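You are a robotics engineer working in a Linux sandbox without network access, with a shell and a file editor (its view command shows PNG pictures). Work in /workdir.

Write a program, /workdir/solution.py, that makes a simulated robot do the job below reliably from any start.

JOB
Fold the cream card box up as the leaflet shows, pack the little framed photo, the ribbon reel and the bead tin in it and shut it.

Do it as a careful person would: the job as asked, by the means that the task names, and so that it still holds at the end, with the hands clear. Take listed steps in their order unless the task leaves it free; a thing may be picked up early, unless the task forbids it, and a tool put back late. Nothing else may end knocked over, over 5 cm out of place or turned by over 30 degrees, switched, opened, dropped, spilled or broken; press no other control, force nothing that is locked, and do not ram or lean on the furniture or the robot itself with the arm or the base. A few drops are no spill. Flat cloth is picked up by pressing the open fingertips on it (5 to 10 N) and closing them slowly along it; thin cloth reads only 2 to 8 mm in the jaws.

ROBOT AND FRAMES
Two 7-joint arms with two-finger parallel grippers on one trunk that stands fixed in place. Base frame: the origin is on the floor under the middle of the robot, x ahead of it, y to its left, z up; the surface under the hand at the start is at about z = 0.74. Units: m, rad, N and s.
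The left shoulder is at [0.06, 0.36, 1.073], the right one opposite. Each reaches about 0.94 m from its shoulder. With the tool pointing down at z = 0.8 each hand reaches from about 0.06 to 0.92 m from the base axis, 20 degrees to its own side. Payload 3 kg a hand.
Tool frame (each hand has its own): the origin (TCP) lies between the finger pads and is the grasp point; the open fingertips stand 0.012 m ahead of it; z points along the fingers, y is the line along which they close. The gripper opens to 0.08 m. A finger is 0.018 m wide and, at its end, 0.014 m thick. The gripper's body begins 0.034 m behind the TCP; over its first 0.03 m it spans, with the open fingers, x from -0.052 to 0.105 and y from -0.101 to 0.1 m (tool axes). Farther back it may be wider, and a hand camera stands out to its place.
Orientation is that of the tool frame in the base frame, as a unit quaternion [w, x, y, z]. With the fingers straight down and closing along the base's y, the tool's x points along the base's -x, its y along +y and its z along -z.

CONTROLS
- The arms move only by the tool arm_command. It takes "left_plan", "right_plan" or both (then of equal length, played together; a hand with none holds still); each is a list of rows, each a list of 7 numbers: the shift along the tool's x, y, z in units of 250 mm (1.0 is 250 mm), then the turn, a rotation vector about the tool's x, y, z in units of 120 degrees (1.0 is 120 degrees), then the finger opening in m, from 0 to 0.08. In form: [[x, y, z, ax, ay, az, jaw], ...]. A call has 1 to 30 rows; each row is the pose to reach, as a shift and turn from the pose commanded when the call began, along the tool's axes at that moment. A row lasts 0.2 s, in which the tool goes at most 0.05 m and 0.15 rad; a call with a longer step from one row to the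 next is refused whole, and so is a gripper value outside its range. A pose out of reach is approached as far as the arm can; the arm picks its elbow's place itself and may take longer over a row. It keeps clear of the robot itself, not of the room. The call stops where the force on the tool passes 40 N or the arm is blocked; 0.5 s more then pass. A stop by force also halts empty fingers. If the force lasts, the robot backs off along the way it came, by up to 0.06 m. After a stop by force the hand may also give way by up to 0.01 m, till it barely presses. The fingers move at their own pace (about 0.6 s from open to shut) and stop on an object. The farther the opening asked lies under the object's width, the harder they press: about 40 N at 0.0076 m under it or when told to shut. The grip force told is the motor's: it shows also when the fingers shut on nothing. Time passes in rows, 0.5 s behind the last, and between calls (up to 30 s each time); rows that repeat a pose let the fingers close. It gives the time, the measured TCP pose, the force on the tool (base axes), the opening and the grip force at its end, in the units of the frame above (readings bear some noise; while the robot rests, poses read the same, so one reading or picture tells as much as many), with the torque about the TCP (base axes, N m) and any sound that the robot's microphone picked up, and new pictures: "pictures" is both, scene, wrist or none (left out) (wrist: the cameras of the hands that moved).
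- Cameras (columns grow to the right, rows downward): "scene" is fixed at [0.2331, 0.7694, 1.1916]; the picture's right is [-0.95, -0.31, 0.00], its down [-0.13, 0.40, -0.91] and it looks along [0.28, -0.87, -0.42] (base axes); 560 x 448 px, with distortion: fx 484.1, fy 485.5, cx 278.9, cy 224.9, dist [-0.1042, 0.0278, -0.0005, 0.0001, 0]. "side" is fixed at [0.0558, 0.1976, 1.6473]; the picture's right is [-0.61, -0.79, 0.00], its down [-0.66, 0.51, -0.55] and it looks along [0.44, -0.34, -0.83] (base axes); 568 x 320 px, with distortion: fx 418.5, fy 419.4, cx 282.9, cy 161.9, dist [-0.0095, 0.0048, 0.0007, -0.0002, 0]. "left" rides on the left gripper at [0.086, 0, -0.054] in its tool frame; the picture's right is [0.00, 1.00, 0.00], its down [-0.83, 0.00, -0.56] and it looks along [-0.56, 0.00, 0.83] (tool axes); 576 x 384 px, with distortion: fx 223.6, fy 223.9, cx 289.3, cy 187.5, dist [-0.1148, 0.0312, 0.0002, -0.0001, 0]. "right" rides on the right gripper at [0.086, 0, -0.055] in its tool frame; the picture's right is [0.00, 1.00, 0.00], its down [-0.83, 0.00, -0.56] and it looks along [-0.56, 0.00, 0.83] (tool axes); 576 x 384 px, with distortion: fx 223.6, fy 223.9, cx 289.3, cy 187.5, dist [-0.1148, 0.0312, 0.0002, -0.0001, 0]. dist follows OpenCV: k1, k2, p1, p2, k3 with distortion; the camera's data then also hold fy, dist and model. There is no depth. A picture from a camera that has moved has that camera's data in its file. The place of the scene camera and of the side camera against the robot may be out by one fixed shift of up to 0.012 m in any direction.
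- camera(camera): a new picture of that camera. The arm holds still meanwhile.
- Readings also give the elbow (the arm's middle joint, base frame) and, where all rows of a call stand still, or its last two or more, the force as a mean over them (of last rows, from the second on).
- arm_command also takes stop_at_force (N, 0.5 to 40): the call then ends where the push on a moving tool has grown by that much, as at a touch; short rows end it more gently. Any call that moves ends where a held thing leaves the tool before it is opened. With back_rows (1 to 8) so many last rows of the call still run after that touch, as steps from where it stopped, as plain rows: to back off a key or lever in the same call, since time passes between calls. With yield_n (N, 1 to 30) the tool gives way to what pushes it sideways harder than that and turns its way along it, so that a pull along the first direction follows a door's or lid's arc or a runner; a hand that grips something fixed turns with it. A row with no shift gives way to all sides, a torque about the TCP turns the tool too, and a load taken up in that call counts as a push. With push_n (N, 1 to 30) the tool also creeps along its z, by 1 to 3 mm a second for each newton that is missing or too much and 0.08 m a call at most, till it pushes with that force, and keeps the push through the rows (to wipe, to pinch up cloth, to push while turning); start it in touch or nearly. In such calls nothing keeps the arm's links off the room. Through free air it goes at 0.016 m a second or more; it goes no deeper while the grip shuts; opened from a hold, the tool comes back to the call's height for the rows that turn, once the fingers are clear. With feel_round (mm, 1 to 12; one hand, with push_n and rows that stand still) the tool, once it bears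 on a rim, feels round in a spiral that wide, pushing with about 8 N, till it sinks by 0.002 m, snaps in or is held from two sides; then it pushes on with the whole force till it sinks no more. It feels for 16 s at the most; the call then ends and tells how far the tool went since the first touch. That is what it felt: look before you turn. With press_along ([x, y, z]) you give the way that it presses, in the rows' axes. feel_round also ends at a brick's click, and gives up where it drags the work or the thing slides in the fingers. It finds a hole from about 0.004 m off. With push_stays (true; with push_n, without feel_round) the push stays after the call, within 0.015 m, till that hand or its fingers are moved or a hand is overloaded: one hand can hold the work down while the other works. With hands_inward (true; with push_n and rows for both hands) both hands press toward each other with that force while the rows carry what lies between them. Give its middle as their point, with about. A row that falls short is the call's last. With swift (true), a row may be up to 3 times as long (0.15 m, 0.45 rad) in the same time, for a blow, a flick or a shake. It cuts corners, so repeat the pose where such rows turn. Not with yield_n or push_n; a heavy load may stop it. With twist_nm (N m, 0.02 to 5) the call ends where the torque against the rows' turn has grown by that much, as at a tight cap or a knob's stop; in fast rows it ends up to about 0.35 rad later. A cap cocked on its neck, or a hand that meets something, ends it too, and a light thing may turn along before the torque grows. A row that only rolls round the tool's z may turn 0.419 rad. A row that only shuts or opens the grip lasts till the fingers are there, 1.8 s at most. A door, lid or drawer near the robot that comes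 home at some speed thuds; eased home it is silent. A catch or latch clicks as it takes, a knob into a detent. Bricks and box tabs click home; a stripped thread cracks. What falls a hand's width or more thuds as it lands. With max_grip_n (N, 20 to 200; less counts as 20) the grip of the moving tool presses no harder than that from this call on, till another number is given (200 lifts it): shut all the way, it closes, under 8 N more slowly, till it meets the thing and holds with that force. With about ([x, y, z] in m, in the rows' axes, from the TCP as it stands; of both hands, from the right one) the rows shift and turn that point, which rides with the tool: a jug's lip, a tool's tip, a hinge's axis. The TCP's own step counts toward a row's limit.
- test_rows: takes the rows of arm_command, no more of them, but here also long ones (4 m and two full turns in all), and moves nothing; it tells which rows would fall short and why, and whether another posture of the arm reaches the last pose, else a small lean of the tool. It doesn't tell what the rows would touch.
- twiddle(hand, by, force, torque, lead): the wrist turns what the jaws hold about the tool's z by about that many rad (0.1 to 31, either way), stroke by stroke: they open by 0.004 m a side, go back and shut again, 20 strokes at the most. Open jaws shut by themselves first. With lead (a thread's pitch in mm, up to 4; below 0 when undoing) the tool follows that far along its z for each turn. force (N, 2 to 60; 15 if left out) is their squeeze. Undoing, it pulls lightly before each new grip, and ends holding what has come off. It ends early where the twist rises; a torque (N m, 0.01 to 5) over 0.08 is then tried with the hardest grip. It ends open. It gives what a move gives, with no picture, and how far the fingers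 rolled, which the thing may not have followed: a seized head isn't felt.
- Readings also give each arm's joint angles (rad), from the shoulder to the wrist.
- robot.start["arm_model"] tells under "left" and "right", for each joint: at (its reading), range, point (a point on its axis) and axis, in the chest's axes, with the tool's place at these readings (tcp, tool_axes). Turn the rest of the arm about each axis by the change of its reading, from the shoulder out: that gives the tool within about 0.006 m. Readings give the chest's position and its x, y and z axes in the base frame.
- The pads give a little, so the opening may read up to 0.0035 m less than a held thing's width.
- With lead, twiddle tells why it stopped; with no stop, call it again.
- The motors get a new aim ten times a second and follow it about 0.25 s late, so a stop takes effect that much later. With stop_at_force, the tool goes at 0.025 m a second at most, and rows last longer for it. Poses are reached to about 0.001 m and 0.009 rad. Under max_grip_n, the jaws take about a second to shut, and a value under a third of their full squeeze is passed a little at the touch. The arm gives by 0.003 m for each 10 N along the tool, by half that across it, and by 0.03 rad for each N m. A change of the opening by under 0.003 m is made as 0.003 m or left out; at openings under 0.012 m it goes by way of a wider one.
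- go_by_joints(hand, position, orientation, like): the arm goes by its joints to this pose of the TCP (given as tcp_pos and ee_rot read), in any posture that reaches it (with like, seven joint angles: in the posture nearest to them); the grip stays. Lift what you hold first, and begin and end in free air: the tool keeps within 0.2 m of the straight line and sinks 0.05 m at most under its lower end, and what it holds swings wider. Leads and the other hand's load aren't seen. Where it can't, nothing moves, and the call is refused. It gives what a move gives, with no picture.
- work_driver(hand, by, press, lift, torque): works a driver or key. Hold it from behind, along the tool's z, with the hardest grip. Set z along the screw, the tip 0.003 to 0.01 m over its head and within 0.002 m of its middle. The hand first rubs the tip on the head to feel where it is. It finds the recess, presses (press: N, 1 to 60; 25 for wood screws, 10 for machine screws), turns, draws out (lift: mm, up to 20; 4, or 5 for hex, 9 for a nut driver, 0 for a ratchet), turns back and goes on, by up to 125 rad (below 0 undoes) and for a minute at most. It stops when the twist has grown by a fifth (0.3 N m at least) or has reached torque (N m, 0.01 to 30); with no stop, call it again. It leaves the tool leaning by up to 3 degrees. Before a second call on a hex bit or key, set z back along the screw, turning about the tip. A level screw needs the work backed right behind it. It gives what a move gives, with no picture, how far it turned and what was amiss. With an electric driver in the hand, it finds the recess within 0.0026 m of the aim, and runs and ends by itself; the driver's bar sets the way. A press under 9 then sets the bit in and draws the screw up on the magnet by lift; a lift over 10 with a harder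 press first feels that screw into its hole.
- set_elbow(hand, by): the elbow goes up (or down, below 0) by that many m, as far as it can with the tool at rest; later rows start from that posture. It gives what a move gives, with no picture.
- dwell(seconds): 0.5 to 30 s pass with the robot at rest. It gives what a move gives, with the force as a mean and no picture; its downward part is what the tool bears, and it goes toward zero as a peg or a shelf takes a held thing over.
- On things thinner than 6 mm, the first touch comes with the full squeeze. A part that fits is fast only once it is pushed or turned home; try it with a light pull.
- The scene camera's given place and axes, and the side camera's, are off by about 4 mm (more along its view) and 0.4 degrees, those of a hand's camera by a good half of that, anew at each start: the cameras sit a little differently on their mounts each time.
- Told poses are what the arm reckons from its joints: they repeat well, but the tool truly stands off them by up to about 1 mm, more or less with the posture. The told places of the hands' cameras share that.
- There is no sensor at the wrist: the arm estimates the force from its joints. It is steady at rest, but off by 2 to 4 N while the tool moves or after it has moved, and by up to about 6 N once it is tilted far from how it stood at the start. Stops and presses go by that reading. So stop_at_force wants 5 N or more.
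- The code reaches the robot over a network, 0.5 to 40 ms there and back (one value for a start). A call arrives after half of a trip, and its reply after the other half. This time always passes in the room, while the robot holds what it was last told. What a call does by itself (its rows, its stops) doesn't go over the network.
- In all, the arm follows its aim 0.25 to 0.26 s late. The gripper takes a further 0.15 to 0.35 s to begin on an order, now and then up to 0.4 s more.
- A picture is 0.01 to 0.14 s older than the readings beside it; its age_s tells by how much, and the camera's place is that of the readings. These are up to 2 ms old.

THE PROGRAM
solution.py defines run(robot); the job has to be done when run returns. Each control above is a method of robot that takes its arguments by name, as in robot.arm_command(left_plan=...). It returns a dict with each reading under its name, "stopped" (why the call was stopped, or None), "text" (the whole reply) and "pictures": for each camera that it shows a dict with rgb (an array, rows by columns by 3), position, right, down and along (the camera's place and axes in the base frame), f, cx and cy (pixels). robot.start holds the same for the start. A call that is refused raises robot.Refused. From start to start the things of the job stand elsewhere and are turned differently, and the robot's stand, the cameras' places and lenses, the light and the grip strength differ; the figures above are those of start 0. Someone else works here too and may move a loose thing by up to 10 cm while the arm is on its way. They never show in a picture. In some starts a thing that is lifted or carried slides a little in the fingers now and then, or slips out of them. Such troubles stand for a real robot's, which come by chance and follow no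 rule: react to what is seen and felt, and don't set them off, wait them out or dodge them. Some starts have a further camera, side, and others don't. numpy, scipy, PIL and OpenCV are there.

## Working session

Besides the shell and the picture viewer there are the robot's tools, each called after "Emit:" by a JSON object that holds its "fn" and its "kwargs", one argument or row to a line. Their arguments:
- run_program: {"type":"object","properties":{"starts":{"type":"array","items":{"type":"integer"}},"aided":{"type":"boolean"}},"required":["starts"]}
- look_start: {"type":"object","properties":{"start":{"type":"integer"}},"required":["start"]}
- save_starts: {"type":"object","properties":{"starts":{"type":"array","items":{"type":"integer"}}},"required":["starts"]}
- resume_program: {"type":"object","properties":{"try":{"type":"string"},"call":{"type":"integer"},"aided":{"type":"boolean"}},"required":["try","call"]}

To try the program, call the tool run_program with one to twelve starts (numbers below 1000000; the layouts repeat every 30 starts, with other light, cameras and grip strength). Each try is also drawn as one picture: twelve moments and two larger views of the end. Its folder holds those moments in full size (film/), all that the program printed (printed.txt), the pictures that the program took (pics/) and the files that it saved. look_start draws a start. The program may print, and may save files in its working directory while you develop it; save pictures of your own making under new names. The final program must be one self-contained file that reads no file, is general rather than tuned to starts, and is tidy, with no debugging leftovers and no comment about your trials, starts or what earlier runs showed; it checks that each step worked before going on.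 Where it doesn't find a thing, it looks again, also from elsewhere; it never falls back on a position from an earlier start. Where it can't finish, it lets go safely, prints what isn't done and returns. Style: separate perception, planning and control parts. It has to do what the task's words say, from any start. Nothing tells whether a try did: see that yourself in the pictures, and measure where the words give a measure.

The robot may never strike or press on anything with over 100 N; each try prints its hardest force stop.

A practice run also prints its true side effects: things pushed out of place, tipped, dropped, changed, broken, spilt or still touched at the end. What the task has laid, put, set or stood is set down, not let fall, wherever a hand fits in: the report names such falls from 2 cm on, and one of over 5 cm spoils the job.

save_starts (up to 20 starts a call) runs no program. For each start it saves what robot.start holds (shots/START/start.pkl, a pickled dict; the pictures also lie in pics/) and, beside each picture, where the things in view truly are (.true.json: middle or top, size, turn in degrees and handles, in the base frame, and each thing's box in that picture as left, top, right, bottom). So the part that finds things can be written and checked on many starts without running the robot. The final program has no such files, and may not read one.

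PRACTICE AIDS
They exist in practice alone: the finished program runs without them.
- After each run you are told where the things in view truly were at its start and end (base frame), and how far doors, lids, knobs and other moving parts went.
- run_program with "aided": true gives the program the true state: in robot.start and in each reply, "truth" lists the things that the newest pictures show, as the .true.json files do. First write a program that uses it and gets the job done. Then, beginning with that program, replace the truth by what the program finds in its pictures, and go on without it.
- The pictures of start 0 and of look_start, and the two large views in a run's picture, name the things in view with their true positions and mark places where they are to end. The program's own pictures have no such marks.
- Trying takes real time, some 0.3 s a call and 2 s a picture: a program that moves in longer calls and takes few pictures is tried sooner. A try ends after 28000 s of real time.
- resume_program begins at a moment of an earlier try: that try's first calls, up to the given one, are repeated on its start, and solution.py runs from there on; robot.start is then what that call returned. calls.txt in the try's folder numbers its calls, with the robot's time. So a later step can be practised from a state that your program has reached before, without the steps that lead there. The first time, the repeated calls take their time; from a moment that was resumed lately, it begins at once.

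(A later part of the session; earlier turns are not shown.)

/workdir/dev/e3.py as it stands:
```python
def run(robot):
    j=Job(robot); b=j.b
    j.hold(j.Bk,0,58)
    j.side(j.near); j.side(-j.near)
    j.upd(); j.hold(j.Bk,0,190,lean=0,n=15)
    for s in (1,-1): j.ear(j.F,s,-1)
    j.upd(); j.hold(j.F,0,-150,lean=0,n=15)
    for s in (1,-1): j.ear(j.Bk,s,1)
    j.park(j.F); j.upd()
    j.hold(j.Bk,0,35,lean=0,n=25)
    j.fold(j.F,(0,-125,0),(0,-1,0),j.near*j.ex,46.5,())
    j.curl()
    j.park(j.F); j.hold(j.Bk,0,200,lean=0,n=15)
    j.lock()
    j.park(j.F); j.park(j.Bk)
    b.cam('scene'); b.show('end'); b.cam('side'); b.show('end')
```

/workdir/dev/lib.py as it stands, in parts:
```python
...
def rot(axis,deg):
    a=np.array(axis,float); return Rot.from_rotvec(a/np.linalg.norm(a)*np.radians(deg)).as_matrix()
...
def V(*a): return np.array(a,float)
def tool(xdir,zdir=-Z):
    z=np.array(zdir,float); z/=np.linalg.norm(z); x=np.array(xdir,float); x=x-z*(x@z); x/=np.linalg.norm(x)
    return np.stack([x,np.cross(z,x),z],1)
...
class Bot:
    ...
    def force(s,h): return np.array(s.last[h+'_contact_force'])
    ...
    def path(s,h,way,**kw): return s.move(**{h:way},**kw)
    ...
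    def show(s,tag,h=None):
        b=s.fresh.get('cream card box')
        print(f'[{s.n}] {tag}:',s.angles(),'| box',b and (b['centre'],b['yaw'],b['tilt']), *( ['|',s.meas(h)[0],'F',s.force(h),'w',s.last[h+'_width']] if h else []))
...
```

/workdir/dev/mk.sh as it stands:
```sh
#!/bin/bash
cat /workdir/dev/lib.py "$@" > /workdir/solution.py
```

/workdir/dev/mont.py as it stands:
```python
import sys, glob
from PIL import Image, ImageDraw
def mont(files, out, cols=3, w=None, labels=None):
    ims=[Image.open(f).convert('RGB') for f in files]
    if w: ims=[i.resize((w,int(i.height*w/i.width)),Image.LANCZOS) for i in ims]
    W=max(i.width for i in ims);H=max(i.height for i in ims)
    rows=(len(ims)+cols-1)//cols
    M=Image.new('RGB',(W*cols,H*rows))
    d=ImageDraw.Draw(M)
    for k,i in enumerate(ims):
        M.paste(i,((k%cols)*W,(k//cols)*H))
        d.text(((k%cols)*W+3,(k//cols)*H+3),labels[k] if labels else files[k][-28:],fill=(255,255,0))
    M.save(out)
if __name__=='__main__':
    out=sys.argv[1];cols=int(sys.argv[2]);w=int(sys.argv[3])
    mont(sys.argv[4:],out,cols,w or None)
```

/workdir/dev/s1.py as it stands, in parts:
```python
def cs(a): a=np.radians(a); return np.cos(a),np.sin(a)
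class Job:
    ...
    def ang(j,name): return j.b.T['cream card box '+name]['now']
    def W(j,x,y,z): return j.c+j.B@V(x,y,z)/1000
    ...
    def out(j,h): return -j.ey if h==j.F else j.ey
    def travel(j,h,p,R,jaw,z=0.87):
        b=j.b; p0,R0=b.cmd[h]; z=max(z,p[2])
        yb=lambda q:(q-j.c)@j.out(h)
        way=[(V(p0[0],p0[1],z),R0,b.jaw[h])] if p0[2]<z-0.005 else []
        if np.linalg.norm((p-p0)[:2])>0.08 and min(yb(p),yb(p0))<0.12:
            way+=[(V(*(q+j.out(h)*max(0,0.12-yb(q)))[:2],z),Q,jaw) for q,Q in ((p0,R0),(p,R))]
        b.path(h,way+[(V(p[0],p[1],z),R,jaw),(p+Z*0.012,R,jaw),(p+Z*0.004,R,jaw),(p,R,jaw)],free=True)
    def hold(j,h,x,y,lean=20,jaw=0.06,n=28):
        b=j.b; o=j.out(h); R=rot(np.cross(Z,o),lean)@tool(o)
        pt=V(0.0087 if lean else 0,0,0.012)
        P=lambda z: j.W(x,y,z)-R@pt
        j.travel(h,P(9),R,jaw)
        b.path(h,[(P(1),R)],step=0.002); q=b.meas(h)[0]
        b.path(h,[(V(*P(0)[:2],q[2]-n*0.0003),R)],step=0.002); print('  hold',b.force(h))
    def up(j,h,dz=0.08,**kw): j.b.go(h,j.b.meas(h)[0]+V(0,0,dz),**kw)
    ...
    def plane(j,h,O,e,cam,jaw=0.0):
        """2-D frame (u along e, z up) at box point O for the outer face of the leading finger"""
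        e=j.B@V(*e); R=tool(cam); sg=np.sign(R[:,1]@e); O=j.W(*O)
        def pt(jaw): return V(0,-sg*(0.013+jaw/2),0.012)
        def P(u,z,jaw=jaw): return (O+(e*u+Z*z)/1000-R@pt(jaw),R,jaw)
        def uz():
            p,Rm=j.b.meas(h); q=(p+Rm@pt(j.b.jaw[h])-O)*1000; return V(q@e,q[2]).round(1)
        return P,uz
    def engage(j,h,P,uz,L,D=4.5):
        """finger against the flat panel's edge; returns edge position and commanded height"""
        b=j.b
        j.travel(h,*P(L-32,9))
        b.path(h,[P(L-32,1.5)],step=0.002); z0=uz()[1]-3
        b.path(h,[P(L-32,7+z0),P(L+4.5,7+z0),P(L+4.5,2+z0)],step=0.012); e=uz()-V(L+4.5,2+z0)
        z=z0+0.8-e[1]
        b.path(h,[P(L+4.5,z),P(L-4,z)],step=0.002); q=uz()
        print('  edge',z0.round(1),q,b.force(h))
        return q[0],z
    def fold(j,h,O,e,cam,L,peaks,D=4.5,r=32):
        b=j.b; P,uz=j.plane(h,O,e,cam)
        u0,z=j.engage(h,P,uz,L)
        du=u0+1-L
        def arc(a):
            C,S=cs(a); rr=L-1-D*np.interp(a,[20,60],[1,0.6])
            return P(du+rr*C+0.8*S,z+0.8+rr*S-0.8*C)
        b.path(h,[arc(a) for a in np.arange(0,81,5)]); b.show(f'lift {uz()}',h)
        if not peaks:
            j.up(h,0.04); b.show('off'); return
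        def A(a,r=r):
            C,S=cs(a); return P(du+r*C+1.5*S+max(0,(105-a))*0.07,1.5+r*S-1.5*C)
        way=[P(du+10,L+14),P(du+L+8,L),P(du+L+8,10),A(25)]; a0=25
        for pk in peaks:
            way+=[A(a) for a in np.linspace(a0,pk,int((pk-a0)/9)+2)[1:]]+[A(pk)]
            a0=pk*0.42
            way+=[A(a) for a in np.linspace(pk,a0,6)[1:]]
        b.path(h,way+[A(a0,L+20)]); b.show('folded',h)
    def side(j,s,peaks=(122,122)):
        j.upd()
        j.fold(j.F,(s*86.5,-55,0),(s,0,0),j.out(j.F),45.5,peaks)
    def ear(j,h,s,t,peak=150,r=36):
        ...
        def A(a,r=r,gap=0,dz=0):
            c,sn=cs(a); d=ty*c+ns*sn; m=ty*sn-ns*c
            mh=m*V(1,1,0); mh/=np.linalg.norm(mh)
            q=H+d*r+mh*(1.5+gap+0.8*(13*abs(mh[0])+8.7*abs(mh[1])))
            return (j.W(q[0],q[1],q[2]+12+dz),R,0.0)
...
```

```bash
cd /workdir; python3 - <<'E'
s=open('dev/s1.py').read()
a=s.index("    def hold("); e=s.index("    def up(")
s=s[:a]+'''    def give(j,h,p,F):
        r=V(p[0]-0.06,p[1]-(0.36 if h=='left' else -0.36),0); r/=np.linalg.norm(r)
        return (0.47*F+0.06*F[2]*Z+0.154*(r*F[2]+Z*(r@F)))/1000
    def hold(j,h,x,y,lean=20,jaw=0.06,n=28):
        b=j.b; o=j.out(h); R=rot(np.cross(Z,o),lean)@tool(o)
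        pt=V(0.0087 if lean else 0,0,0.012)
        P=lambda z: j.W(x,y,z)-R@pt
        j.travel(h,P(9),R,jaw)
        b.path(h,[(P(3),R),(P(3)+j.give(h,P(3),-Z*n),R)],step=0.003); print('  hold',b.force(h))
'''+s[e:]
a=s.index("    def engage("); e=s.index("        if not peaks:")
s=s[:a]+'''    def fold(j,h,O,e,cam,L,peaks,N=11,r=32,top=70,shift=V(0,0,0)):
        b=j.b; P,uz=j.plane(h,O,e,cam); ew=j.B@V(*e)
        j.travel(h,*P(L-32,9))
        b.path(h,[P(L-32,1.5)],step=0.002); z0=uz()[1]-3
        b.path(h,[P(L-32,7+z0),P(L+4.5,7+z0),P(L+4.5,2+z0)],step=0.012); err=uz()-V(L+4.5,2+z0)
        z=z0+0.6-err[1]
        def arc(a,du=0,n=N):
            C,S=cs(a); rr=L-0.5
            p,R,jw=P(du+rr*C+0.8*S,z+0.8+rr*S-0.8*C)
            return (p+j.give(h,p,-n*(ew*C+Z*S)),R,jw)
        b.path(h,[P(L+4.5,z),arc(0,n=0),arc(0,n=N*0.6)],step=0.002); q=uz(); print('  edge',z0.round(1),q,b.force(h))
        du=q[0]-(L-0.5)
        b.path(h,[arc(a,du,np.interp(a,[20,60],[N,7])) for a in np.arange(0,top+1,7)]); b.show(f'lift {uz()}',h)
        du+=0.5
        P,uz=j.plane(h,V(*O)+shift,e,cam)
'''+s[e:]
s=s.replace("(s*86.5,-55,0),(s,0,0),j.out(j.F),45.5,peaks)","(s*86.5,-45,0),(s,0,0),j.out(j.F),45.5,peaks,shift=V(0,-13,0))")
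s=s.replace("way=[P(du+10,L+14),P(du+L+8,L),P(du+L+8,10),A(25)]; a0=25","way=[P(du+18,L+12),P(du+L+8,L),P(du+L+8,8),A(20)]; a0=20")
s=s.replace("mh/=np.linalg.norm(mh)","mh/=np.linalg.norm(mh)+1e-9")
open('dev/s1.py','w').write(s)
s=open('dev/e3.py').read()
s=s.replace("j.side(j.near); j.side(-j.near)","j.side(j.near); j.side(-j.near)\n    if min(j.ang('left side'),j.ang('right side'))<40: return")
open('dev/e3.py','w').write(s)
E
dev/mk.sh dev/s1.py dev/e3.py
```

```text
(no output)
```

Emit:
{"fn": "run_program", "kwargs": {
  "starts": [5],
  "aided": true
}}

```text
start 5: the program ran to its end; ended at 174 s after 67 calls; force stops 3, the hardest at 40 N; side effects: none; picture: runs/024_start5/film.png
truly, at the start (base frame, m): cream card box middle [0.512, -0.013, 0.741], turned -177.0 degrees; little framed photo middle [0.645, 0.23, 0.748], turned -71.0 degrees; cream card box inside top [0.512, -0.014, 0.743], turned -177.0 degrees; ribbon reel middle [0.509, 0.235, 0.749], turned -103.0 degrees; bead tin middle [0.553, -0.365, 0.749], turned -85.0 degrees; cream card box lid middle [0.521, -0.206, 0.741], turned to 0.0 degrees (shut 90.0, open 0.0); cream card box right lid wing middle [0.422, -0.213, 0.741], turned to 0.0 degrees (shut 90.0, open 0.0); cream card box back wall middle [0.516, -0.112, 0.741], turned to -0.0 degrees (shut 90.0, open 0.0); cream card box lid flap middle [0.525, -0.295, 0.741], turned to 0.0 degrees (shut 90.0, open 0.0); cream card box right back ear middle [0.408, -0.117, 0.741], turned to 0.0 degrees (shut 90.0, open 0.0); cream card box left front ear middle [0.616, 0.094, 0.741], turned to -0.0 degrees (shut 90.0, open 0.0); cream card box inner wall middle [0.504, 0.138, 0.741], turned to 0.0 degrees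 (shut 90.0, open 0.0); cream card box left lid wing middle [0.62, -0.204, 0.741], turned to 0.0 degrees (shut 90.0, open 0.0); cream card box wall top middle [0.506, 0.112, 0.741], turned to -0.0 degrees (shut 90.0, open 0.0); cream card box front wall middle [0.507, 0.086, 0.741], turned to -0.0 degrees (shut 90.0, open 0.0); cream card box left back ear middle [0.625, -0.106, 0.741], turned to 0.0 degrees (shut 90.0, open 0.0)
truly, at the end (base frame, m): cream card box middle [0.516, -0.093, 0.742], turned 178.0 degrees; little framed photo middle [0.645, 0.23, 0.748], turned -71.0 degrees; cream card box inside top [0.516, -0.095, 0.743], turned 178.0 degrees; ribbon reel middle [0.509, 0.235, 0.749], turned -103.0 degrees; bead tin middle [0.548, -0.428, 0.749], turned -92.0 degrees; cream card box inner wall middle [0.52, 0.056, 0.749], turned to 1.3 degrees (shut 90.0, open 0.0); cream card box lid flap middle [0.508, -0.376, 0.742], turned to 0.1 degrees (shut 90.0, open 0.0); cream card box wall top middle [0.52, 0.032, 0.742], turned to 15.2 degrees (shut 90.0, open 0.0); cream card box front wall middle [0.519, 0.006, 0.742], turned to -0.8 degrees (shut 90.0, open 0.0); cream card box lid middle [0.511, -0.286, 0.741], turned to 0.1 degrees (shut 90.0, open 0.0); cream card box left front ear middle [0.619, 0.006, 0.76], turned to 1.1 degrees (shut 90.0, open 0.0); cream card box right front ear middle [0.419, 0.011, 0.76], turned to 0.2 degrees (shut 90.0, open 0.0); cream card box right lid wing middle [0.412, -0.286, 0.742], turned to 0.4 degrees (shut 90.0, open 0.0); cream card box left lid wing middle [0.61, -0.292, 0.742], turned to 0.1 degrees (shut 90.0, open 0.0); cardboard base middle [0.603, -0.529, 0.745], turned 77.0 degrees; cream card box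 back wall middle [0.513, -0.192, 0.742], turned to 0.0 degrees (shut 90.0, open 0.0)
truly, parts that move: cream card box lid turns from 90 (shut) to 0 (open) degrees: 0 at the start, -0.2 to 1.1 on the way, 0.1 at the end; cream card box right lid wing turns from 90 (shut) to 0 (open) degrees: 0 at the start, 0 to 0.4 on the way, 0.4 at the end; cream card box back wall turns from 90 (shut) to 0 (open) degrees: -0 at the start, -1.5 to 0.3 on the way, 0 at the end; cream card box lid flap turns from 90 (shut) to 0 (open) degrees: 0 at the start, 0 to 0.2 on the way, 0.1 at the end; cream card box right back ear turns from 90 (shut) to 0 (open) degrees: 0 at the start, 0 to 155.4 on the way, 76.9 at the end; cream card box left front ear turns from 90 (shut) to 0 (open) degrees: -0 at the start, -0 to 1.2 on the way, 1.1 at the end; cream card box inner wall turns from 90 (shut) to 0 (open) degrees: 0 at the start, -1.7 to 16.8 on the way, 1.3 at the end; cream card box left lid wing turns from 90 (shut) to 0 (open) degrees: 0 at the start, 0 to 0.1 on the way, 0.1 at the end
 arm can: row 1 (row 1: the arm would meet the other arm; short by 0.034 m and 0.0 rad)
   ! 51 stopped in row 3 (right hand): the force on the tool passed its limit at 40 N (the readings are from after the stop) (hand on the other arm); the commanded pose is now the measured one
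  hold [-1.4 -0.2 16.3]
   ! 54 stopped in row 25 (left hand): the force on the tool passed its limit at 40 N (the readings are from after the stop); the commanded pose is now the measured one
[55] f90: LFe=1.1 RBe=76.9 F=-0.9 T=15.2 I=1.3 | box ([0.516, -0.093, 0.742], 178.0, 0) | [0.5195 0.0042 0.8323] F [0.1 0.1 0.5] w 0.04
[56] b120: Rs=51.0 LFe=1.1 F=-0.9 T=15.2 I=1.3 | box ([0.516, -0.093, 0.742], 178.0, 0) | [ 0.518  -0.0293  0.7879] F [-0.2  0.1  0.1] w 0.04
[57] down: Rs=51.0 LFe=1.1 F=-0.9 T=15.2 I=1.3 | box ([0.516, -0.093, 0.742], 178.0, 0) | [ 0.518  -0.0334  0.7575] F [-0.5  0.   1.6] w 0.04
[58] 30: Ls=50.3 LFe=1.1 F=-0.9 T=15.2 I=1.3 | box ([0.516, -0.093, 0.742], 178.0, 0) | [ 0.5182 -0.0304  0.7574] F [ 0.  -1.5  0.9] w 0.03
[59] 20: Rs=51.0 LFe=1.1 F=-0.9 T=15.2 I=1.3 | box ([0.516, -0.093, 0.742], 178.0, 0) | [ 0.5181 -0.0253  0.7574] F [-1.2 -0.3  0.8] w 0.02
[60] 14: Ls=50.3 LFe=1.1 F=-0.9 T=15.2 I=1.3 | box ([0.516, -0.093, 0.742], 178.0, 0) | [ 0.5188 -0.022   0.7574] F [ 0.8 -1.3  1.9] w 0.014
angles: [-0.161, 0.464, 0.222, 2.48, -0.454, 0.229, -1.047]
right_elbow: [0.2741, -0.376, 1.32]
left joints allow a turn about the tool's z of: [4.887, -2.094]
chest position: [-0.0, -0.0001, 1.0729]
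chest axes: [[1.0, 0.0, 0.0], [0.0, 1.0, 0.0], [0.0, 0.0, 1.0]]
stops so far: 3, the hardest at 40 N
[61] shut: Ls=50.3 LFe=1.1 F=-0.9 T=15.2 I=1.3 | box ([0.516, -0.093, 0.742], 178.0, 0) | [ 0.5188 -0.0208  0.7575] F [ 0.6 -1.1  0.1] w 0.004
angles: [-0.161, 0.464, 0.222, 2.48, -0.454, 0.229, -1.047]
right_elbow: [0.2741, -0.376, 1.32]
left joints allow a turn about the tool's z of: [4.887, -2.094]
chest position: [-0.0, -0.0001, 1.0729]
chest axes: [[1.0, 0.0, 0.0], [0.0, 1.0, 0.0], [0.0, 0.0, 1.0]]
stops so far: 3, the hardest at 40 N
[62] open: Ls=50.3 LFe=1.1 F=-0.9 T=15.2 I=1.3 | box ([0.516, -0.093, 0.742], 178.0, 0) | [ 0.5188 -0.0208  0.7575] F [ 0.6 -1.   0. ] w 0.03
[63] up: Rs=51.0 LFe=1.1 F=-0.8 T=15.2 I=1.3 | box ([0.516, -0.093, 0.742], 178.0, 0) | [ 0.5182 -0.0203  0.8216] F [-0.3 -1.1  0.9] w 0.03
[66] end: LFe=1.1 F=-0.8 T=15.2 I=1.3 | box ([0.516, -0.093, 0.742], 178.0, 0)
[67] end: LFe=1.1 F=-0.8 T=15.2 I=1.3 | box ([0.516, -0.093, 0.742], 178.0, 0)
```

```bash
cd /workdir; cat runs/024_start5/printed.txt | cut -c1-220 | head -44
```

```text
  hold [-4.3  4.4 34. ]
   ! 3 left hand out of reach, approached as far as the arm can: row 17 (row 17: the arm would meet the other arm; short by 0.011 m and 0.0 rad)
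  edge 0.6 [44.  1.] [-5.7  1.   2.7]
[8] lift [16.4 42.1]: Rs=66.7 | box ([0.513, -0.013, 0.741], -178.0, 0) | [0.3939 0.0268 0.7942] F [-6.3 -0.7  6.1] w 0.0
[10] folded: Rs=94.4 RBe=3.3 | box ([0.513, -0.013, 0.741], -178.0, 0) | [0.3642 0.0381 0.8029] F [ 0.2 -0.4  1. ] w 0.0
  edge 0.9 [44.4  1.9] [ 6.5 -0.6  0.6]
[15] lift [16.5 42.8]: Rs=92.8 Ls=66.6 RBe=3.7 | box ([0.512, -0.014, 0.741], -177.0, 0) | [0.6273 0.0375 0.7949] F [5.2 1.1 4.2] w 0.0
[17] folded: Rs=91.9 Ls=58.4 RBe=3.7 | box ([0.512, -0.014, 0.741], -177.0, 0) | [0.6562 0.0506 0.8025] F [ 1.  -0.9 -0.5] w 0.0
  hold [-1.2 -1.3 19.4]
   ! 21 stopped in row 3 (right hand): the force on the tool passed its limit at 40 N (the readings are from after the stop); the commanded pose is now the measured one
[21] ear: Rs=45.0 RFe=-1.5 RBe=1.0 F=0.6 | box ([0.541, -0.022, 0.742], 175.0, 0) | [0.4013 0.0928 0.7711] F [ 1.7 -0.8 -0.3] w 0.0
[22] ear off: Rs=47.8 RBe=1.0 | box ([0.577, -0.059, 0.742], 173.0, 0)
[24] ear: Ls=52.2 LFe=1.2 RBe=1.0 | box ([0.519, -0.094, 0.741], 178.0, 0) | [ 0.6509 -0.0183  0.7776] F [-0.2 -1.   1.7] w 0.0
[25] ear off: Rs=47.8 Ls=52.3 LFe=1.2 RBe=1.0 | box ([0.517, -0.092, 0.741], 178.0, 0)
  hold [-0.7  2.9 18.1]
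[29] ear: Rs=56.6 Ls=52.3 LFe=1.2 RBe=155.4 | box ([0.518, -0.092, 0.742], 179.0, 0) | [ 0.4433 -0.1405  0.7839] F [-0.6 -0.8 -0.3] w 0.0
[30] ear off: Rs=50.6 Ls=52.3 LFe=1.2 RBe=80.2 | box ([0.518, -0.092, 0.742], 179.0, 0)
[32] ear: Ls=55.6 LFe=1.2 RBe=80.2 LBe=157.7 | box ([0.518, -0.093, 0.741], 178.0, 0) | [ 0.5905 -0.1441  0.7816] F [-0.5  0.3  0.9] w 0.0
[33] ear off: Rs=50.6 Ls=50.3 LFe=1.2 LBe=81.1 | box ([0.518, -0.093, 0.742], 178.0, 0)
  hold [-0.5 -0.8 25.2]
  edge 0.9 [46.4  1.3] [1.5 7.9 2.1]
[41] lift [19.  45.3]: Rs=50.6 Ls=50.3 LFe=1.2 RBe=80.2 LBe=81.1 T=48.8 I=16.8 | box ([0.517, -0.093, 0.741], 178.0, 0) | [0.5226 0.0649 0.7973] F [-1.6  7.7  9.9] w 0.0
[42] off: Rs=50.6 Ls=50.3 LFe=1.1 RBe=80.2 LBe=81.1 F=0.7 T=19.4 I=1.9 | box ([0.517, -0.093, 0.741], 178.0, 0)
[44] c32: Rs=50.6 Ls=50.3 LFe=1.2 RBe=80.2 LBe=81.1 F=0.7 T=20.9 I=1.8 | box ([0.517, -0.093, 0.741], 178.0, 0) | [0.5219 0.046  0.813 ] F [ 0.5 -1.  -0.1] w 0.0
[45] c90: Rs=50.6 Ls=50.3 LFe=1.2 RBe=80.2 LBe=81.1 F=0.7 T=20.9 I=1.8 | box ([0.517, -0.093, 0.741], 178.0, 0) | [ 0.5191 -0.0278  0.8246] F [-0.4 -0.6  2.5] w 0.0
[46] b95: Rs=50.6 Ls=50.3 LFe=1.2 RBe=80.2 LBe=81.1 F=0.7 T=20.9 I=1.8 | box ([0.517, -0.093, 0.741], 178.0, 0) | [ 0.5196 -0.055   0.8047] F [0.5 7.2 2.5] w 0.0
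[47] b135: Rs=50.6 Ls=50.3 LFe=1.2 RBe=80.2 LBe=81.1 F=0.7 T=20.9 I=1.8 | box ([0.517, -0.093, 0.741], 178.0, 0) | [ 0.5195 -0.0509  0.7857] F [-1.2  8.2 10.1] w 0.0
   ! 48 left hand out of reach, approached as far as the arm can: row 4 (row 4: the arm would meet the other arm; short by 0.006 m and 0.0 rad)
[48] rest: Rs=50.6 Ls=50.3 LFe=1.2 RBe=80.2 LBe=81.1 F=0.7 T=20.9 I=1.8 | box ([0.517, -0.093, 0.741], 178.0, 0) | [ 0.5179 -0.0534  0.7986] F [-0.4  6.7 -6.1] w 0.0
   ! 49 left hand out of reach, approached as far as the arm can: row 1 (row 1: the arm would meet the other arm; short by 0.03 m and 0.0 rad)
   ! 50 left hand out of reach, approached as far as the arm can: row 1 (row 1: the arm would meet the other arm; short by 0.034 m and 0.0 rad)
   ! 51 stopped in row 3 (right hand): the force on the tool passed its limit at 40 N (the readings are from after the stop) (hand on the other arm); the commanded pose is now the measured one
  hold [-1.4 -0.2 16.3]
   ! 54 stopped in row 25 (left hand): the force on the tool passed its limit at 40 N (the readings are from after the stop); the commanded pose is now the measured one
[55] f90: LFe=1.1 RBe=76.9 F=-0.9 T=15.2 I=1.3 | box ([0.516, -0.093, 0.742], 178.0, 0) | [0.5195 0.0042 0.8323] F [0.1 0.1 0.5] w 0.04
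[56] b120: Rs=51.0 LFe=1.1 F=-0.9 T=15.2 I=1.3 | box ([0.516, -0.093, 0.742], 178.0, 0) | [ 0.518  -0.0293  0.7879] F [-0.2  0.1  0.1] w 0.04
[57] down: Rs=51.0 LFe=1.1 F=-0.9 T=15.2 I=1.3 | box ([0.516, -0.093, 0.742], 178.0, 0) | [ 0.518  -0.0334  0.7575] F [-0.5  0.   1.6] w 0.04
[58] 30: Ls=50.3 LFe=1.1 F=-0.9 T=15.2 I=1.3 | box ([0.516, -0.093, 0.742], 178.0, 0) | [ 0.5182 -0.0304  0.7574] F [ 0.  -1.5  0.9] w 0.03
[59] 20: Rs=51.0 LFe=1.1 F=-0.9 T=15.2 I=1.3 | box ([0.516, -0.093, 0.742], 178.0, 0) | [ 0.5181 -0.0253  0.7574] F [-1.2 -0.3  0.8] w 0.02
[60] 14: Ls=50.3 LFe=1.1 F=-0.9 T=15.2 I=1.3 | box ([0.516, -0.093, 0.742], 178.0, 0) | [ 0.5188 -0.022   0.7574] F [ 0.8 -1.3  1.9] w 0.014
angles: [-0.161, 0.464, 0.222, 2.48, -0.454, 0.229, -1.047]
right_elbow: [0.2741, -0.376, 1.32]
left joints allow a turn about the tool's z of: [4.887, -2.094]
chest position: [-0.0, -0.0001, 1.0729]
```

```bash
cd /workdir; ls runs/024_start5/pics runs/024_start5/film; python3 dev/mont.py out/m2.png 2 900 runs/024_start5/pics/047_scene.png runs/024_start5/pics/056_scene.png runs/024_start5/film/0[13].png 2>&1 | tail -2
```

```text
runs/024_start5/film:
00_0s.png
01_18s.png
02_31s.png
03_51s.png
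04_63s.png
05_80s.png
06_94s.png
07_114s.png
08_128s.png
09_154s.png
10_165s.png
11_174s.png

runs/024_start5/pics:
000_left.json
000_left.png
000_right.json
000_right.png
000_scene.json
000_scene.png
000_side.json
000_side.png
067_scene.json
067_scene.png
078_scene.json
078_scene.png
083_scene.json
083_scene.png
085_left.json
085_left.png
085_scene.json
085_scene.png
088_scene.json
088_scene.png
089_side.json
089_side.png
    fp = builtins.open(filename, "rb")
FileNotFoundError: [Errno 2] No such file or directory: 'runs/024_start5/pics/047_scene.png'
```

```bash
cd /workdir; ls; ls dev runs; cat dev/lib.py; cat dev/s1.py; cat dev/e3.py
```

```text
dev
out
pics
runs
shots
solution.py
start0
dev:
common.py
e1.py
e2.py
e3.py
e4.py
lib.py
mk.sh
mont.py
s1.py
top.py

runs:
003_start23
004_start9
005_start9
006_start9
007_start9
008_start9
009_start9
010_start9
011_start9
012_start5
013_start5
014_start5
015_start5
016_start5
017_start5
018_start5
019_start5
020_start29
021_start5
022_start29
023_start29
024_start5
import numpy as np, cv2
from scipy.spatial.transform import Rotation as Rot
np.set_printoptions(precision=4,suppress=True,linewidth=200)
def quat_R(q): return Rot.from_quat([q[1],q[2],q[3],q[0]]).as_matrix()
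def R_quat(R):
    q=Rot.from_matrix(R).as_quat(); return [q[3],q[0],q[1],q[2]]
def rot(axis,deg):
    a=np.array(axis,float); return Rot.from_rotvec(a/np.linalg.norm(a)*np.radians(deg)).as_matrix()
X,Y,Z=np.eye(3)
DOWN=np.diag([-1.,1.,-1.])
def V(*a): return np.array(a,float)
def tool(xdir,zdir=-Z):
    z=np.array(zdir,float); z/=np.linalg.norm(z); x=np.array(xdir,float); x=x-z*(x@z); x/=np.linalg.norm(x)
    return np.stack([x,np.cross(z,x),z],1)
SHORT={'right side':'Rs','left side':'Ls','right front ear':'RFe','left front ear':'LFe','right back ear':'RBe','left back ear':'LBe','front wall':'F','wall top':'T','inner wall':'I','back wall':'B','lid':'L','lid flap':'Fl','right lid wing':'Rw','left lid wing':'Lw'}
class Bot:
    def __init__(s,robot):
        s.r=robot; s.last=robot.start; s.T={}; s.n=0
        s.cmd={h:[np.array(s.last[h+'_tcp_pos']),quat_R(s.last[h+'_ee_rot'])] for h in ('left','right')}
        s.jaw={h:min(0.08,max(0,s.last[h+'_width'])) for h in s.cmd}
        s.note(s.last)
    def note(s,r):
        s.last=r
        tr=r.get('truth')
        if isinstance(tr,dict): tr=tr.get('things')
        s.fresh={}
        for t in tr or []:
            s.T[t['name']]=t; s.fresh[t['name']]=t
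    def meas(s,h): return np.array(s.last[h+'_tcp_pos']),quat_R(s.last[h+'_ee_rot'])
    def force(s,h): return np.array(s.last[h+'_contact_force'])
    def split(s,h,R):
        z=R[:,2]; ax=np.cross(-Z,z); n=np.linalg.norm(ax)
        t=ax/n*np.arctan2(n,-z[2]) if n>1e-9 else np.zeros(3)
        x=Rot.from_rotvec(-t).apply(R[:,0]); sg=1 if h=='left' else -1
        az=(sg*np.arctan2(x[1],x[0])+np.radians(81))%(2*np.pi)-np.radians(81)
        return np.r_[t,sg*az]
    def join(s,q): return Rot.from_rotvec(q[:3]).as_matrix()@tool([np.cos(q[3]),np.sin(q[3]),0])
    def dense(s,h,way,step,astep):
        p0,R0=s.cmd[h]; j0=s.jaw[h]; out=[]
        for w in way:
            p=np.array(w[0],float); R=R0 if w[1] is None else w[1]; j=w[2] if len(w)>2 else j0
            q0,q=s.split(h,R0),s.split(h,R)
            n=int(max(np.linalg.norm(p-p0)/step,(np.linalg.norm((q-q0)[:3])*0.6+np.linalg.norm(q-q0)*0.75)/astep)-1e-6)+1
            for k in range(1,n+1): out.append((p0+(p-p0)*k/n,s.join(q0+(q-q0)*k/n),j))
            p0,R0,j0=p,R,j
        return out
    def move(s,left=None,right=None,step=0.045,astep=0.11,pics='none',free=False,**kw):
        P={h:s.dense(h,w,step,astep) for h,w in (('left',left),('right',right)) if w}
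        n=max(len(v) for v in P.values())
        for h in P: P[h]+= [P[h][-1]]*(n-len(P[h]))
        i=0
        while i<n:
            j=min(n,i+30)
            for h in P:
                for k in range(i,j):
                    if np.linalg.norm(Rot.from_matrix(s.cmd[h][1].T@P[h][k][1]).as_rotvec())>2.0: j=min(j,k); break
            a={}
            for h in P:
                p0,R0=s.cmd[h]
                a[h+'_plan']=[[float(v) for v in list(R0.T@(p-p0)/0.25)+list(Rot.from_matrix(R0.T@R).as_rotvec()/np.radians(120))+[jw]] for p,R,jw in P[h][i:j]]
            r=s.r.arm_command(**a,pictures=pics if j==n else 'none',**kw); s.n+=1
            s.note(r)
            for h in P:
                p,R,jw=P[h][j-1]; s.jaw[h]=jw
                pm,Rm=s.meas(h)
                if r['stopped'] or 'push_n' in kw or h+' hand out of reach' in r['text']:
                    s.cmd[h]=[pm,Rm]
                elif free:
                    s.cmd[h]=[p+0.4*(pm-p),R@Rot.from_rotvec(0.3*Rot.from_matrix(R.T@Rm).as_rotvec()).as_matrix()]
                else: s.cmd[h]=[p,R]
            ex=[l for l in r['text'].split('\n') if not l.startswith(('left_','right_','chest','clock','left joints allow','right joints allow','stops so far'))]
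            if ex and not (r['stopped'] and 'changed by as much' in r['text'] and len(ex)==1): print('   !',s.n,' | '.join(ex).replace('the force on the tool changed by as much as was asked; the commanded pose now lies on the row\'s line, as far along as the tool got','touch')[:220])
            if r['stopped'] or any(np.linalg.norm(s.cmd[h][0]-P[h][j-1][0])>0.006 for h in P): break
            i=j
        return r
    def go(s,h,p,R=None,jaw=None,**kw):
        return s.move(**{h:[(p,R,s.jaw[h] if jaw is None else jaw)]},**kw)
    def path(s,h,way,**kw): return s.move(**{h:way},**kw)
    def cam(s,c):
        r=s.r.camera(camera=c); s.n+=1; s.note(r); return r
    def angles(s):
        return ' '.join(f"{v}={s.fresh['cream card box '+k]['now']:.1f}" for k,v in SHORT.items() if 'cream card box '+k in s.fresh and abs(s.fresh['cream card box '+k]['now'])>0.5)
    def show(s,tag,h=None):
        b=s.fresh.get('cream card box')
        print(f'[{s.n}] {tag}:',s.angles(),'| box',b and (b['centre'],b['yaw'],b['tilt']), *( ['|',s.meas(h)[0],'F',s.force(h),'w',s.last[h+'_width']] if h else []))
    def frame(s):
        b=s.T['cream card box']; c=np.array(b['centre']); c[2]=0.74
        yaw=b['yaw']
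        return c,rot(Z,yaw)

def cs(a): a=np.radians(a); return np.cos(a),np.sin(a)
class Job:
    def __init__(j,robot):
        j.b=Bot(robot); j.r=robot
        if 'cream card box' not in j.b.T: j.b.cam('side')
        j.upd()
        j.F,j.Bk=('left','right') if j.ey[1]<0 else ('right','left')
        j.near=1 if j.ex[0]<0 else -1
    def upd(j):
        j.c,j.B=j.b.frame(); j.ex,j.ey=j.B[:,0],j.B[:,1]
    def ang(j,name): return j.b.T['cream card box '+name]['now']
    def W(j,x,y,z): return j.c+j.B@V(x,y,z)/1000
    def loc(j,h,pt=V(0,0,0)):
        p,R=j.b.meas(h); return (j.B.T@(p+R@pt-j.c)*1000).round(1)
    def out(j,h): return -j.ey if h==j.F else j.ey
    def travel(j,h,p,R,jaw,z=0.87):
        b=j.b; p0,R0=b.cmd[h]; z=max(z,p[2])
        yb=lambda q:(q-j.c)@j.out(h)
        way=[(V(p0[0],p0[1],z),R0,b.jaw[h])] if p0[2]<z-0.005 else []
        if np.linalg.norm((p-p0)[:2])>0.08 and min(yb(p),yb(p0))<0.12:
            way+=[(V(*(q+j.out(h)*max(0,0.12-yb(q)))[:2],z),Q,jaw) for q,Q in ((p0,R0),(p,R))]
        b.path(h,way+[(V(p[0],p[1],z),R,jaw),(p+Z*0.012,R,jaw),(p+Z*0.004,R,jaw),(p,R,jaw)],free=True)
    def give(j,h,p,F):
        r=V(p[0]-0.06,p[1]-(0.36 if h=='left' else -0.36),0); r/=np.linalg.norm(r)
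        return (0.47*F+0.06*F[2]*Z+0.154*(r*F[2]+Z*(r@F)))/1000
    def hold(j,h,x,y,lean=20,jaw=0.06,n=28):
        b=j.b; o=j.out(h); R=rot(np.cross(Z,o),lean)@tool(o)
        pt=V(0.0087 if lean else 0,0,0.012)
        P=lambda z: j.W(x,y,z)-R@pt
        j.travel(h,P(9),R,jaw)
        b.path(h,[(P(3),R),(P(3)+j.give(h,P(3),-Z*n),R)],step=0.003); print('  hold',b.force(h))
    def up(j,h,dz=0.08,**kw): j.b.go(h,j.b.meas(h)[0]+V(0,0,dz),**kw)
    def park(j,h):
        R=tool(j.out(h)); j.travel(h,j.W(0,-200 if h==j.F else 280,160),R,0.0,z=0.9)
    def plane(j,h,O,e,cam,jaw=0.0):
        """2-D frame (u along e, z up) at box point O for the outer face of the leading finger"""
        e=j.B@V(*e); R=tool(cam); sg=np.sign(R[:,1]@e); O=j.W(*O)
        def pt(jaw): return V(0,-sg*(0.013+jaw/2),0.012)
        def P(u,z,jaw=jaw): return (O+(e*u+Z*z)/1000-R@pt(jaw),R,jaw)
        def uz():
            p,Rm=j.b.meas(h); q=(p+Rm@pt(j.b.jaw[h])-O)*1000; return V(q@e,q[2]).round(1)
        return P,uz
    def fold(j,h,O,e,cam,L,peaks,N=11,r=32,top=70,shift=V(0,0,0)):
        b=j.b; P,uz=j.plane(h,O,e,cam); ew=j.B@V(*e)
        j.travel(h,*P(L-32,9))
        b.path(h,[P(L-32,1.5)],step=0.002); z0=uz()[1]-3
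        b.path(h,[P(L-32,7+z0),P(L+4.5,7+z0),P(L+4.5,2+z0)],step=0.012); err=uz()-V(L+4.5,2+z0)
        z=z0+0.6-err[1]
        def arc(a,du=0,n=N):
            C,S=cs(a); rr=L-0.5
            p,R,jw=P(du+rr*C+0.8*S,z+0.8+rr*S-0.8*C)
            return (p+j.give(h,p,-n*(ew*C+Z*S)),R,jw)
        b.path(h,[P(L+4.5,z),arc(0,n=0),arc(0,n=N*0.6)],step=0.002); q=uz(); print('  edge',z0.round(1),q,b.force(h))
        du=q[0]-(L-0.5)
        b.path(h,[arc(a,du,np.interp(a,[20,60],[N,7])) for a in np.arange(0,top+1,7)]); b.show(f'lift {uz()}',h)
        du+=0.5
        P,uz=j.plane(h,V(*O)+shift,e,cam)
        if not peaks:
            j.up(h,0.04); b.show('off'); return
        def A(a,r=r):
            C,S=cs(a); return P(du+r*C+1.5*S+max(0,(105-a))*0.07,1.5+r*S-1.5*C)
        way=[P(du+18,L+12),P(du+L+8,L),P(du+L+8,8),A(20)]; a0=20
        for pk in peaks:
            way+=[A(a) for a in np.linspace(a0,pk,int((pk-a0)/9)+2)[1:]]+[A(pk)]
            a0=pk*0.42
            way+=[A(a) for a in np.linspace(pk,a0,6)[1:]]
        b.path(h,way+[A(a0,L+20)]); b.show('folded',h)
    def side(j,s,peaks=(122,122)):
        j.upd()
        j.fold(j.F,(s*86.5,-45,0),(s,0,0),j.out(j.F),45.5,peaks,shift=V(0,-13,0))
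    def ear(j,h,s,t,peak=150,r=36):
        b=j.b; j.upd()
        C,S=cs(j.ang('right side' if s>0 else 'left side'))
        es=V(s*C,0,S); ns=V(-s*S,0,C); ty=V(0,t,0); H=V(s*86.5,t*73.2,1.5)+18*es
        R=tool(j.out(h))
        def A(a,r=r,gap=0,dz=0):
            c,sn=cs(a); d=ty*c+ns*sn; m=ty*sn-ns*c
            mh=m*V(1,1,0); mh/=np.linalg.norm(mh)+1e-9
            q=H+d*r+mh*(1.5+gap+0.8*(13*abs(mh[0])+8.7*abs(mh[1])))
            return (j.W(q[0],q[1],q[2]+12+dz),R,0.0)
        j.travel(h,*A(0,gap=22))
        b.path(h,[A(a) for a in np.linspace(0,peak,13)]+[A(peak)]); b.show('ear',h)
        b.path(h,[A(a) for a in np.linspace(peak,55,6)]+[A(55,dz=60)]); b.show('ear off')

    def chain(j,phi,beta,d):
        """point on the inner wall's pushed face, d from its hinge, and the wall's direction (u outward from the front hinge)"""
        D=lambda a: V(*cs(a))
        a=phi+beta
        return V(0,1.5)+45.1*D(phi)+6.7*D(phi+beta/2)+d*D(a)+1.5*D(a-90),a
    def curl(j):
        b=j.b; h=j.F; j.upd()
        def P(u,z,lean,px=-8.7):
            R=rot(j.ex,lean)@tool(-j.ey)
            return (j.W(0,-76.6-u,z)-R@V(px/1000,0,0.012),R,0.0)
        def C(phi,beta,lean):
            q,a=j.chain(phi,beta,32)
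            if a<90-lean:
                t,_=j.chain(phi,beta,43); q=t-11*V(*cs(90-lean))
            return P(*q,lean,np.interp(a,[160-lean,200-lean],[-8.7,8.7]))
        j.travel(h,*P(105,14,0))
        b.path(h,[C(0,30,0),C(0,40,0),C(8,45,0),C(16,45,0),C(24,45,3),C(32,45,6)]); b.show('c32',h)
        b.path(h,[C(p,45,np.interp(p,[32,80],[6,20])) for p in range(40,91,10)]); b.show('c90',h)
        b.path(h,[C(90,t,20) for t in range(55,96,10)]); b.show('b95',h)
        b.path(h,[C(90,t,np.interp(t,[95,135],[20,10])) for t in range(105,136,10)],pics='scene'); b.show('b135',h)
        b.path(h,[C(90,t,15) for t in range(125,84,-20)]+[C(75,75,20),C(55,70,20),C(40,60,20),C(25,50,20)]); b.show('rest',h)
        j.up(h,0.06)
    def lock(j):
        b=j.b; h=j.F; j.upd(); R=tool(j.near*j.ex); jaw=40
        def P(u,z,jaw=jaw):      # u: the inner finger's pad face
            return (j.W(0,-76.6-u-jaw/2,z+12),R,jaw/1000)
        def C(phi,beta):
            q,a=j.chain(phi,beta,29); return P(q[0]+np.interp(a,[165,195],[13,0]),q[1])
        f,t=j.ang('front wall'),j.ang('wall top')+j.ang('inner wall')
        j.travel(h,*C(f-12,t-12),z=0.89)
        b.path(h,[C(p,t) for p in np.linspace(f-6,90,6)]); b.show('f90',h)
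        b.path(h,[C(90,p) for p in np.linspace(t,120,7)],pics='scene'); b.show('b120',h)
        b.path(h,[P(-32,25),P(-34,15),P(-36,6)],step=0.005); b.show('down',h)
        b.path(h,[P(-28,6,30)]); b.show('30',h)
        b.path(h,[P(-18,6,20)]); b.show('20',h)
        r=b.path(h,[P(-12,6,14)]); b.show('14',h); print(r['text'][-300:])
        r=b.path(h,[P(-5.3,6,4)],pics='scene'); b.show('shut',h); print(r['text'][-300:])
        b.path(h,[P(-18.3,6,30)]); b.show('open',h)
        b.path(h,[P(-18.3,70,30)],pics='both'); b.show('up',h)
def run(robot):
    j=Job(robot); b=j.b
    j.hold(j.Bk,0,58)
    j.side(j.near); j.side(-j.near)
    if min(j.ang('left side'),j.ang('right side'))<40: return
    j.upd(); j.hold(j.Bk,0,190,lean=0,n=15)
    for s in (1,-1): j.ear(j.F,s,-1)
    j.upd(); j.hold(j.F,0,-150,lean=0,n=15)
    for s in (1,-1): j.ear(j.Bk,s,1)
    j.park(j.F); j.upd()
    j.hold(j.Bk,0,35,lean=0,n=25)
    j.fold(j.F,(0,-125,0),(0,-1,0),j.near*j.ex,46.5,())
    j.curl()
    j.park(j.F); j.hold(j.Bk,0,200,lean=0,n=15)
    j.lock()
    j.park(j.F); j.park(j.Bk)
    b.cam('scene'); b.show('end'); b.cam('side'); b.show('end')
```

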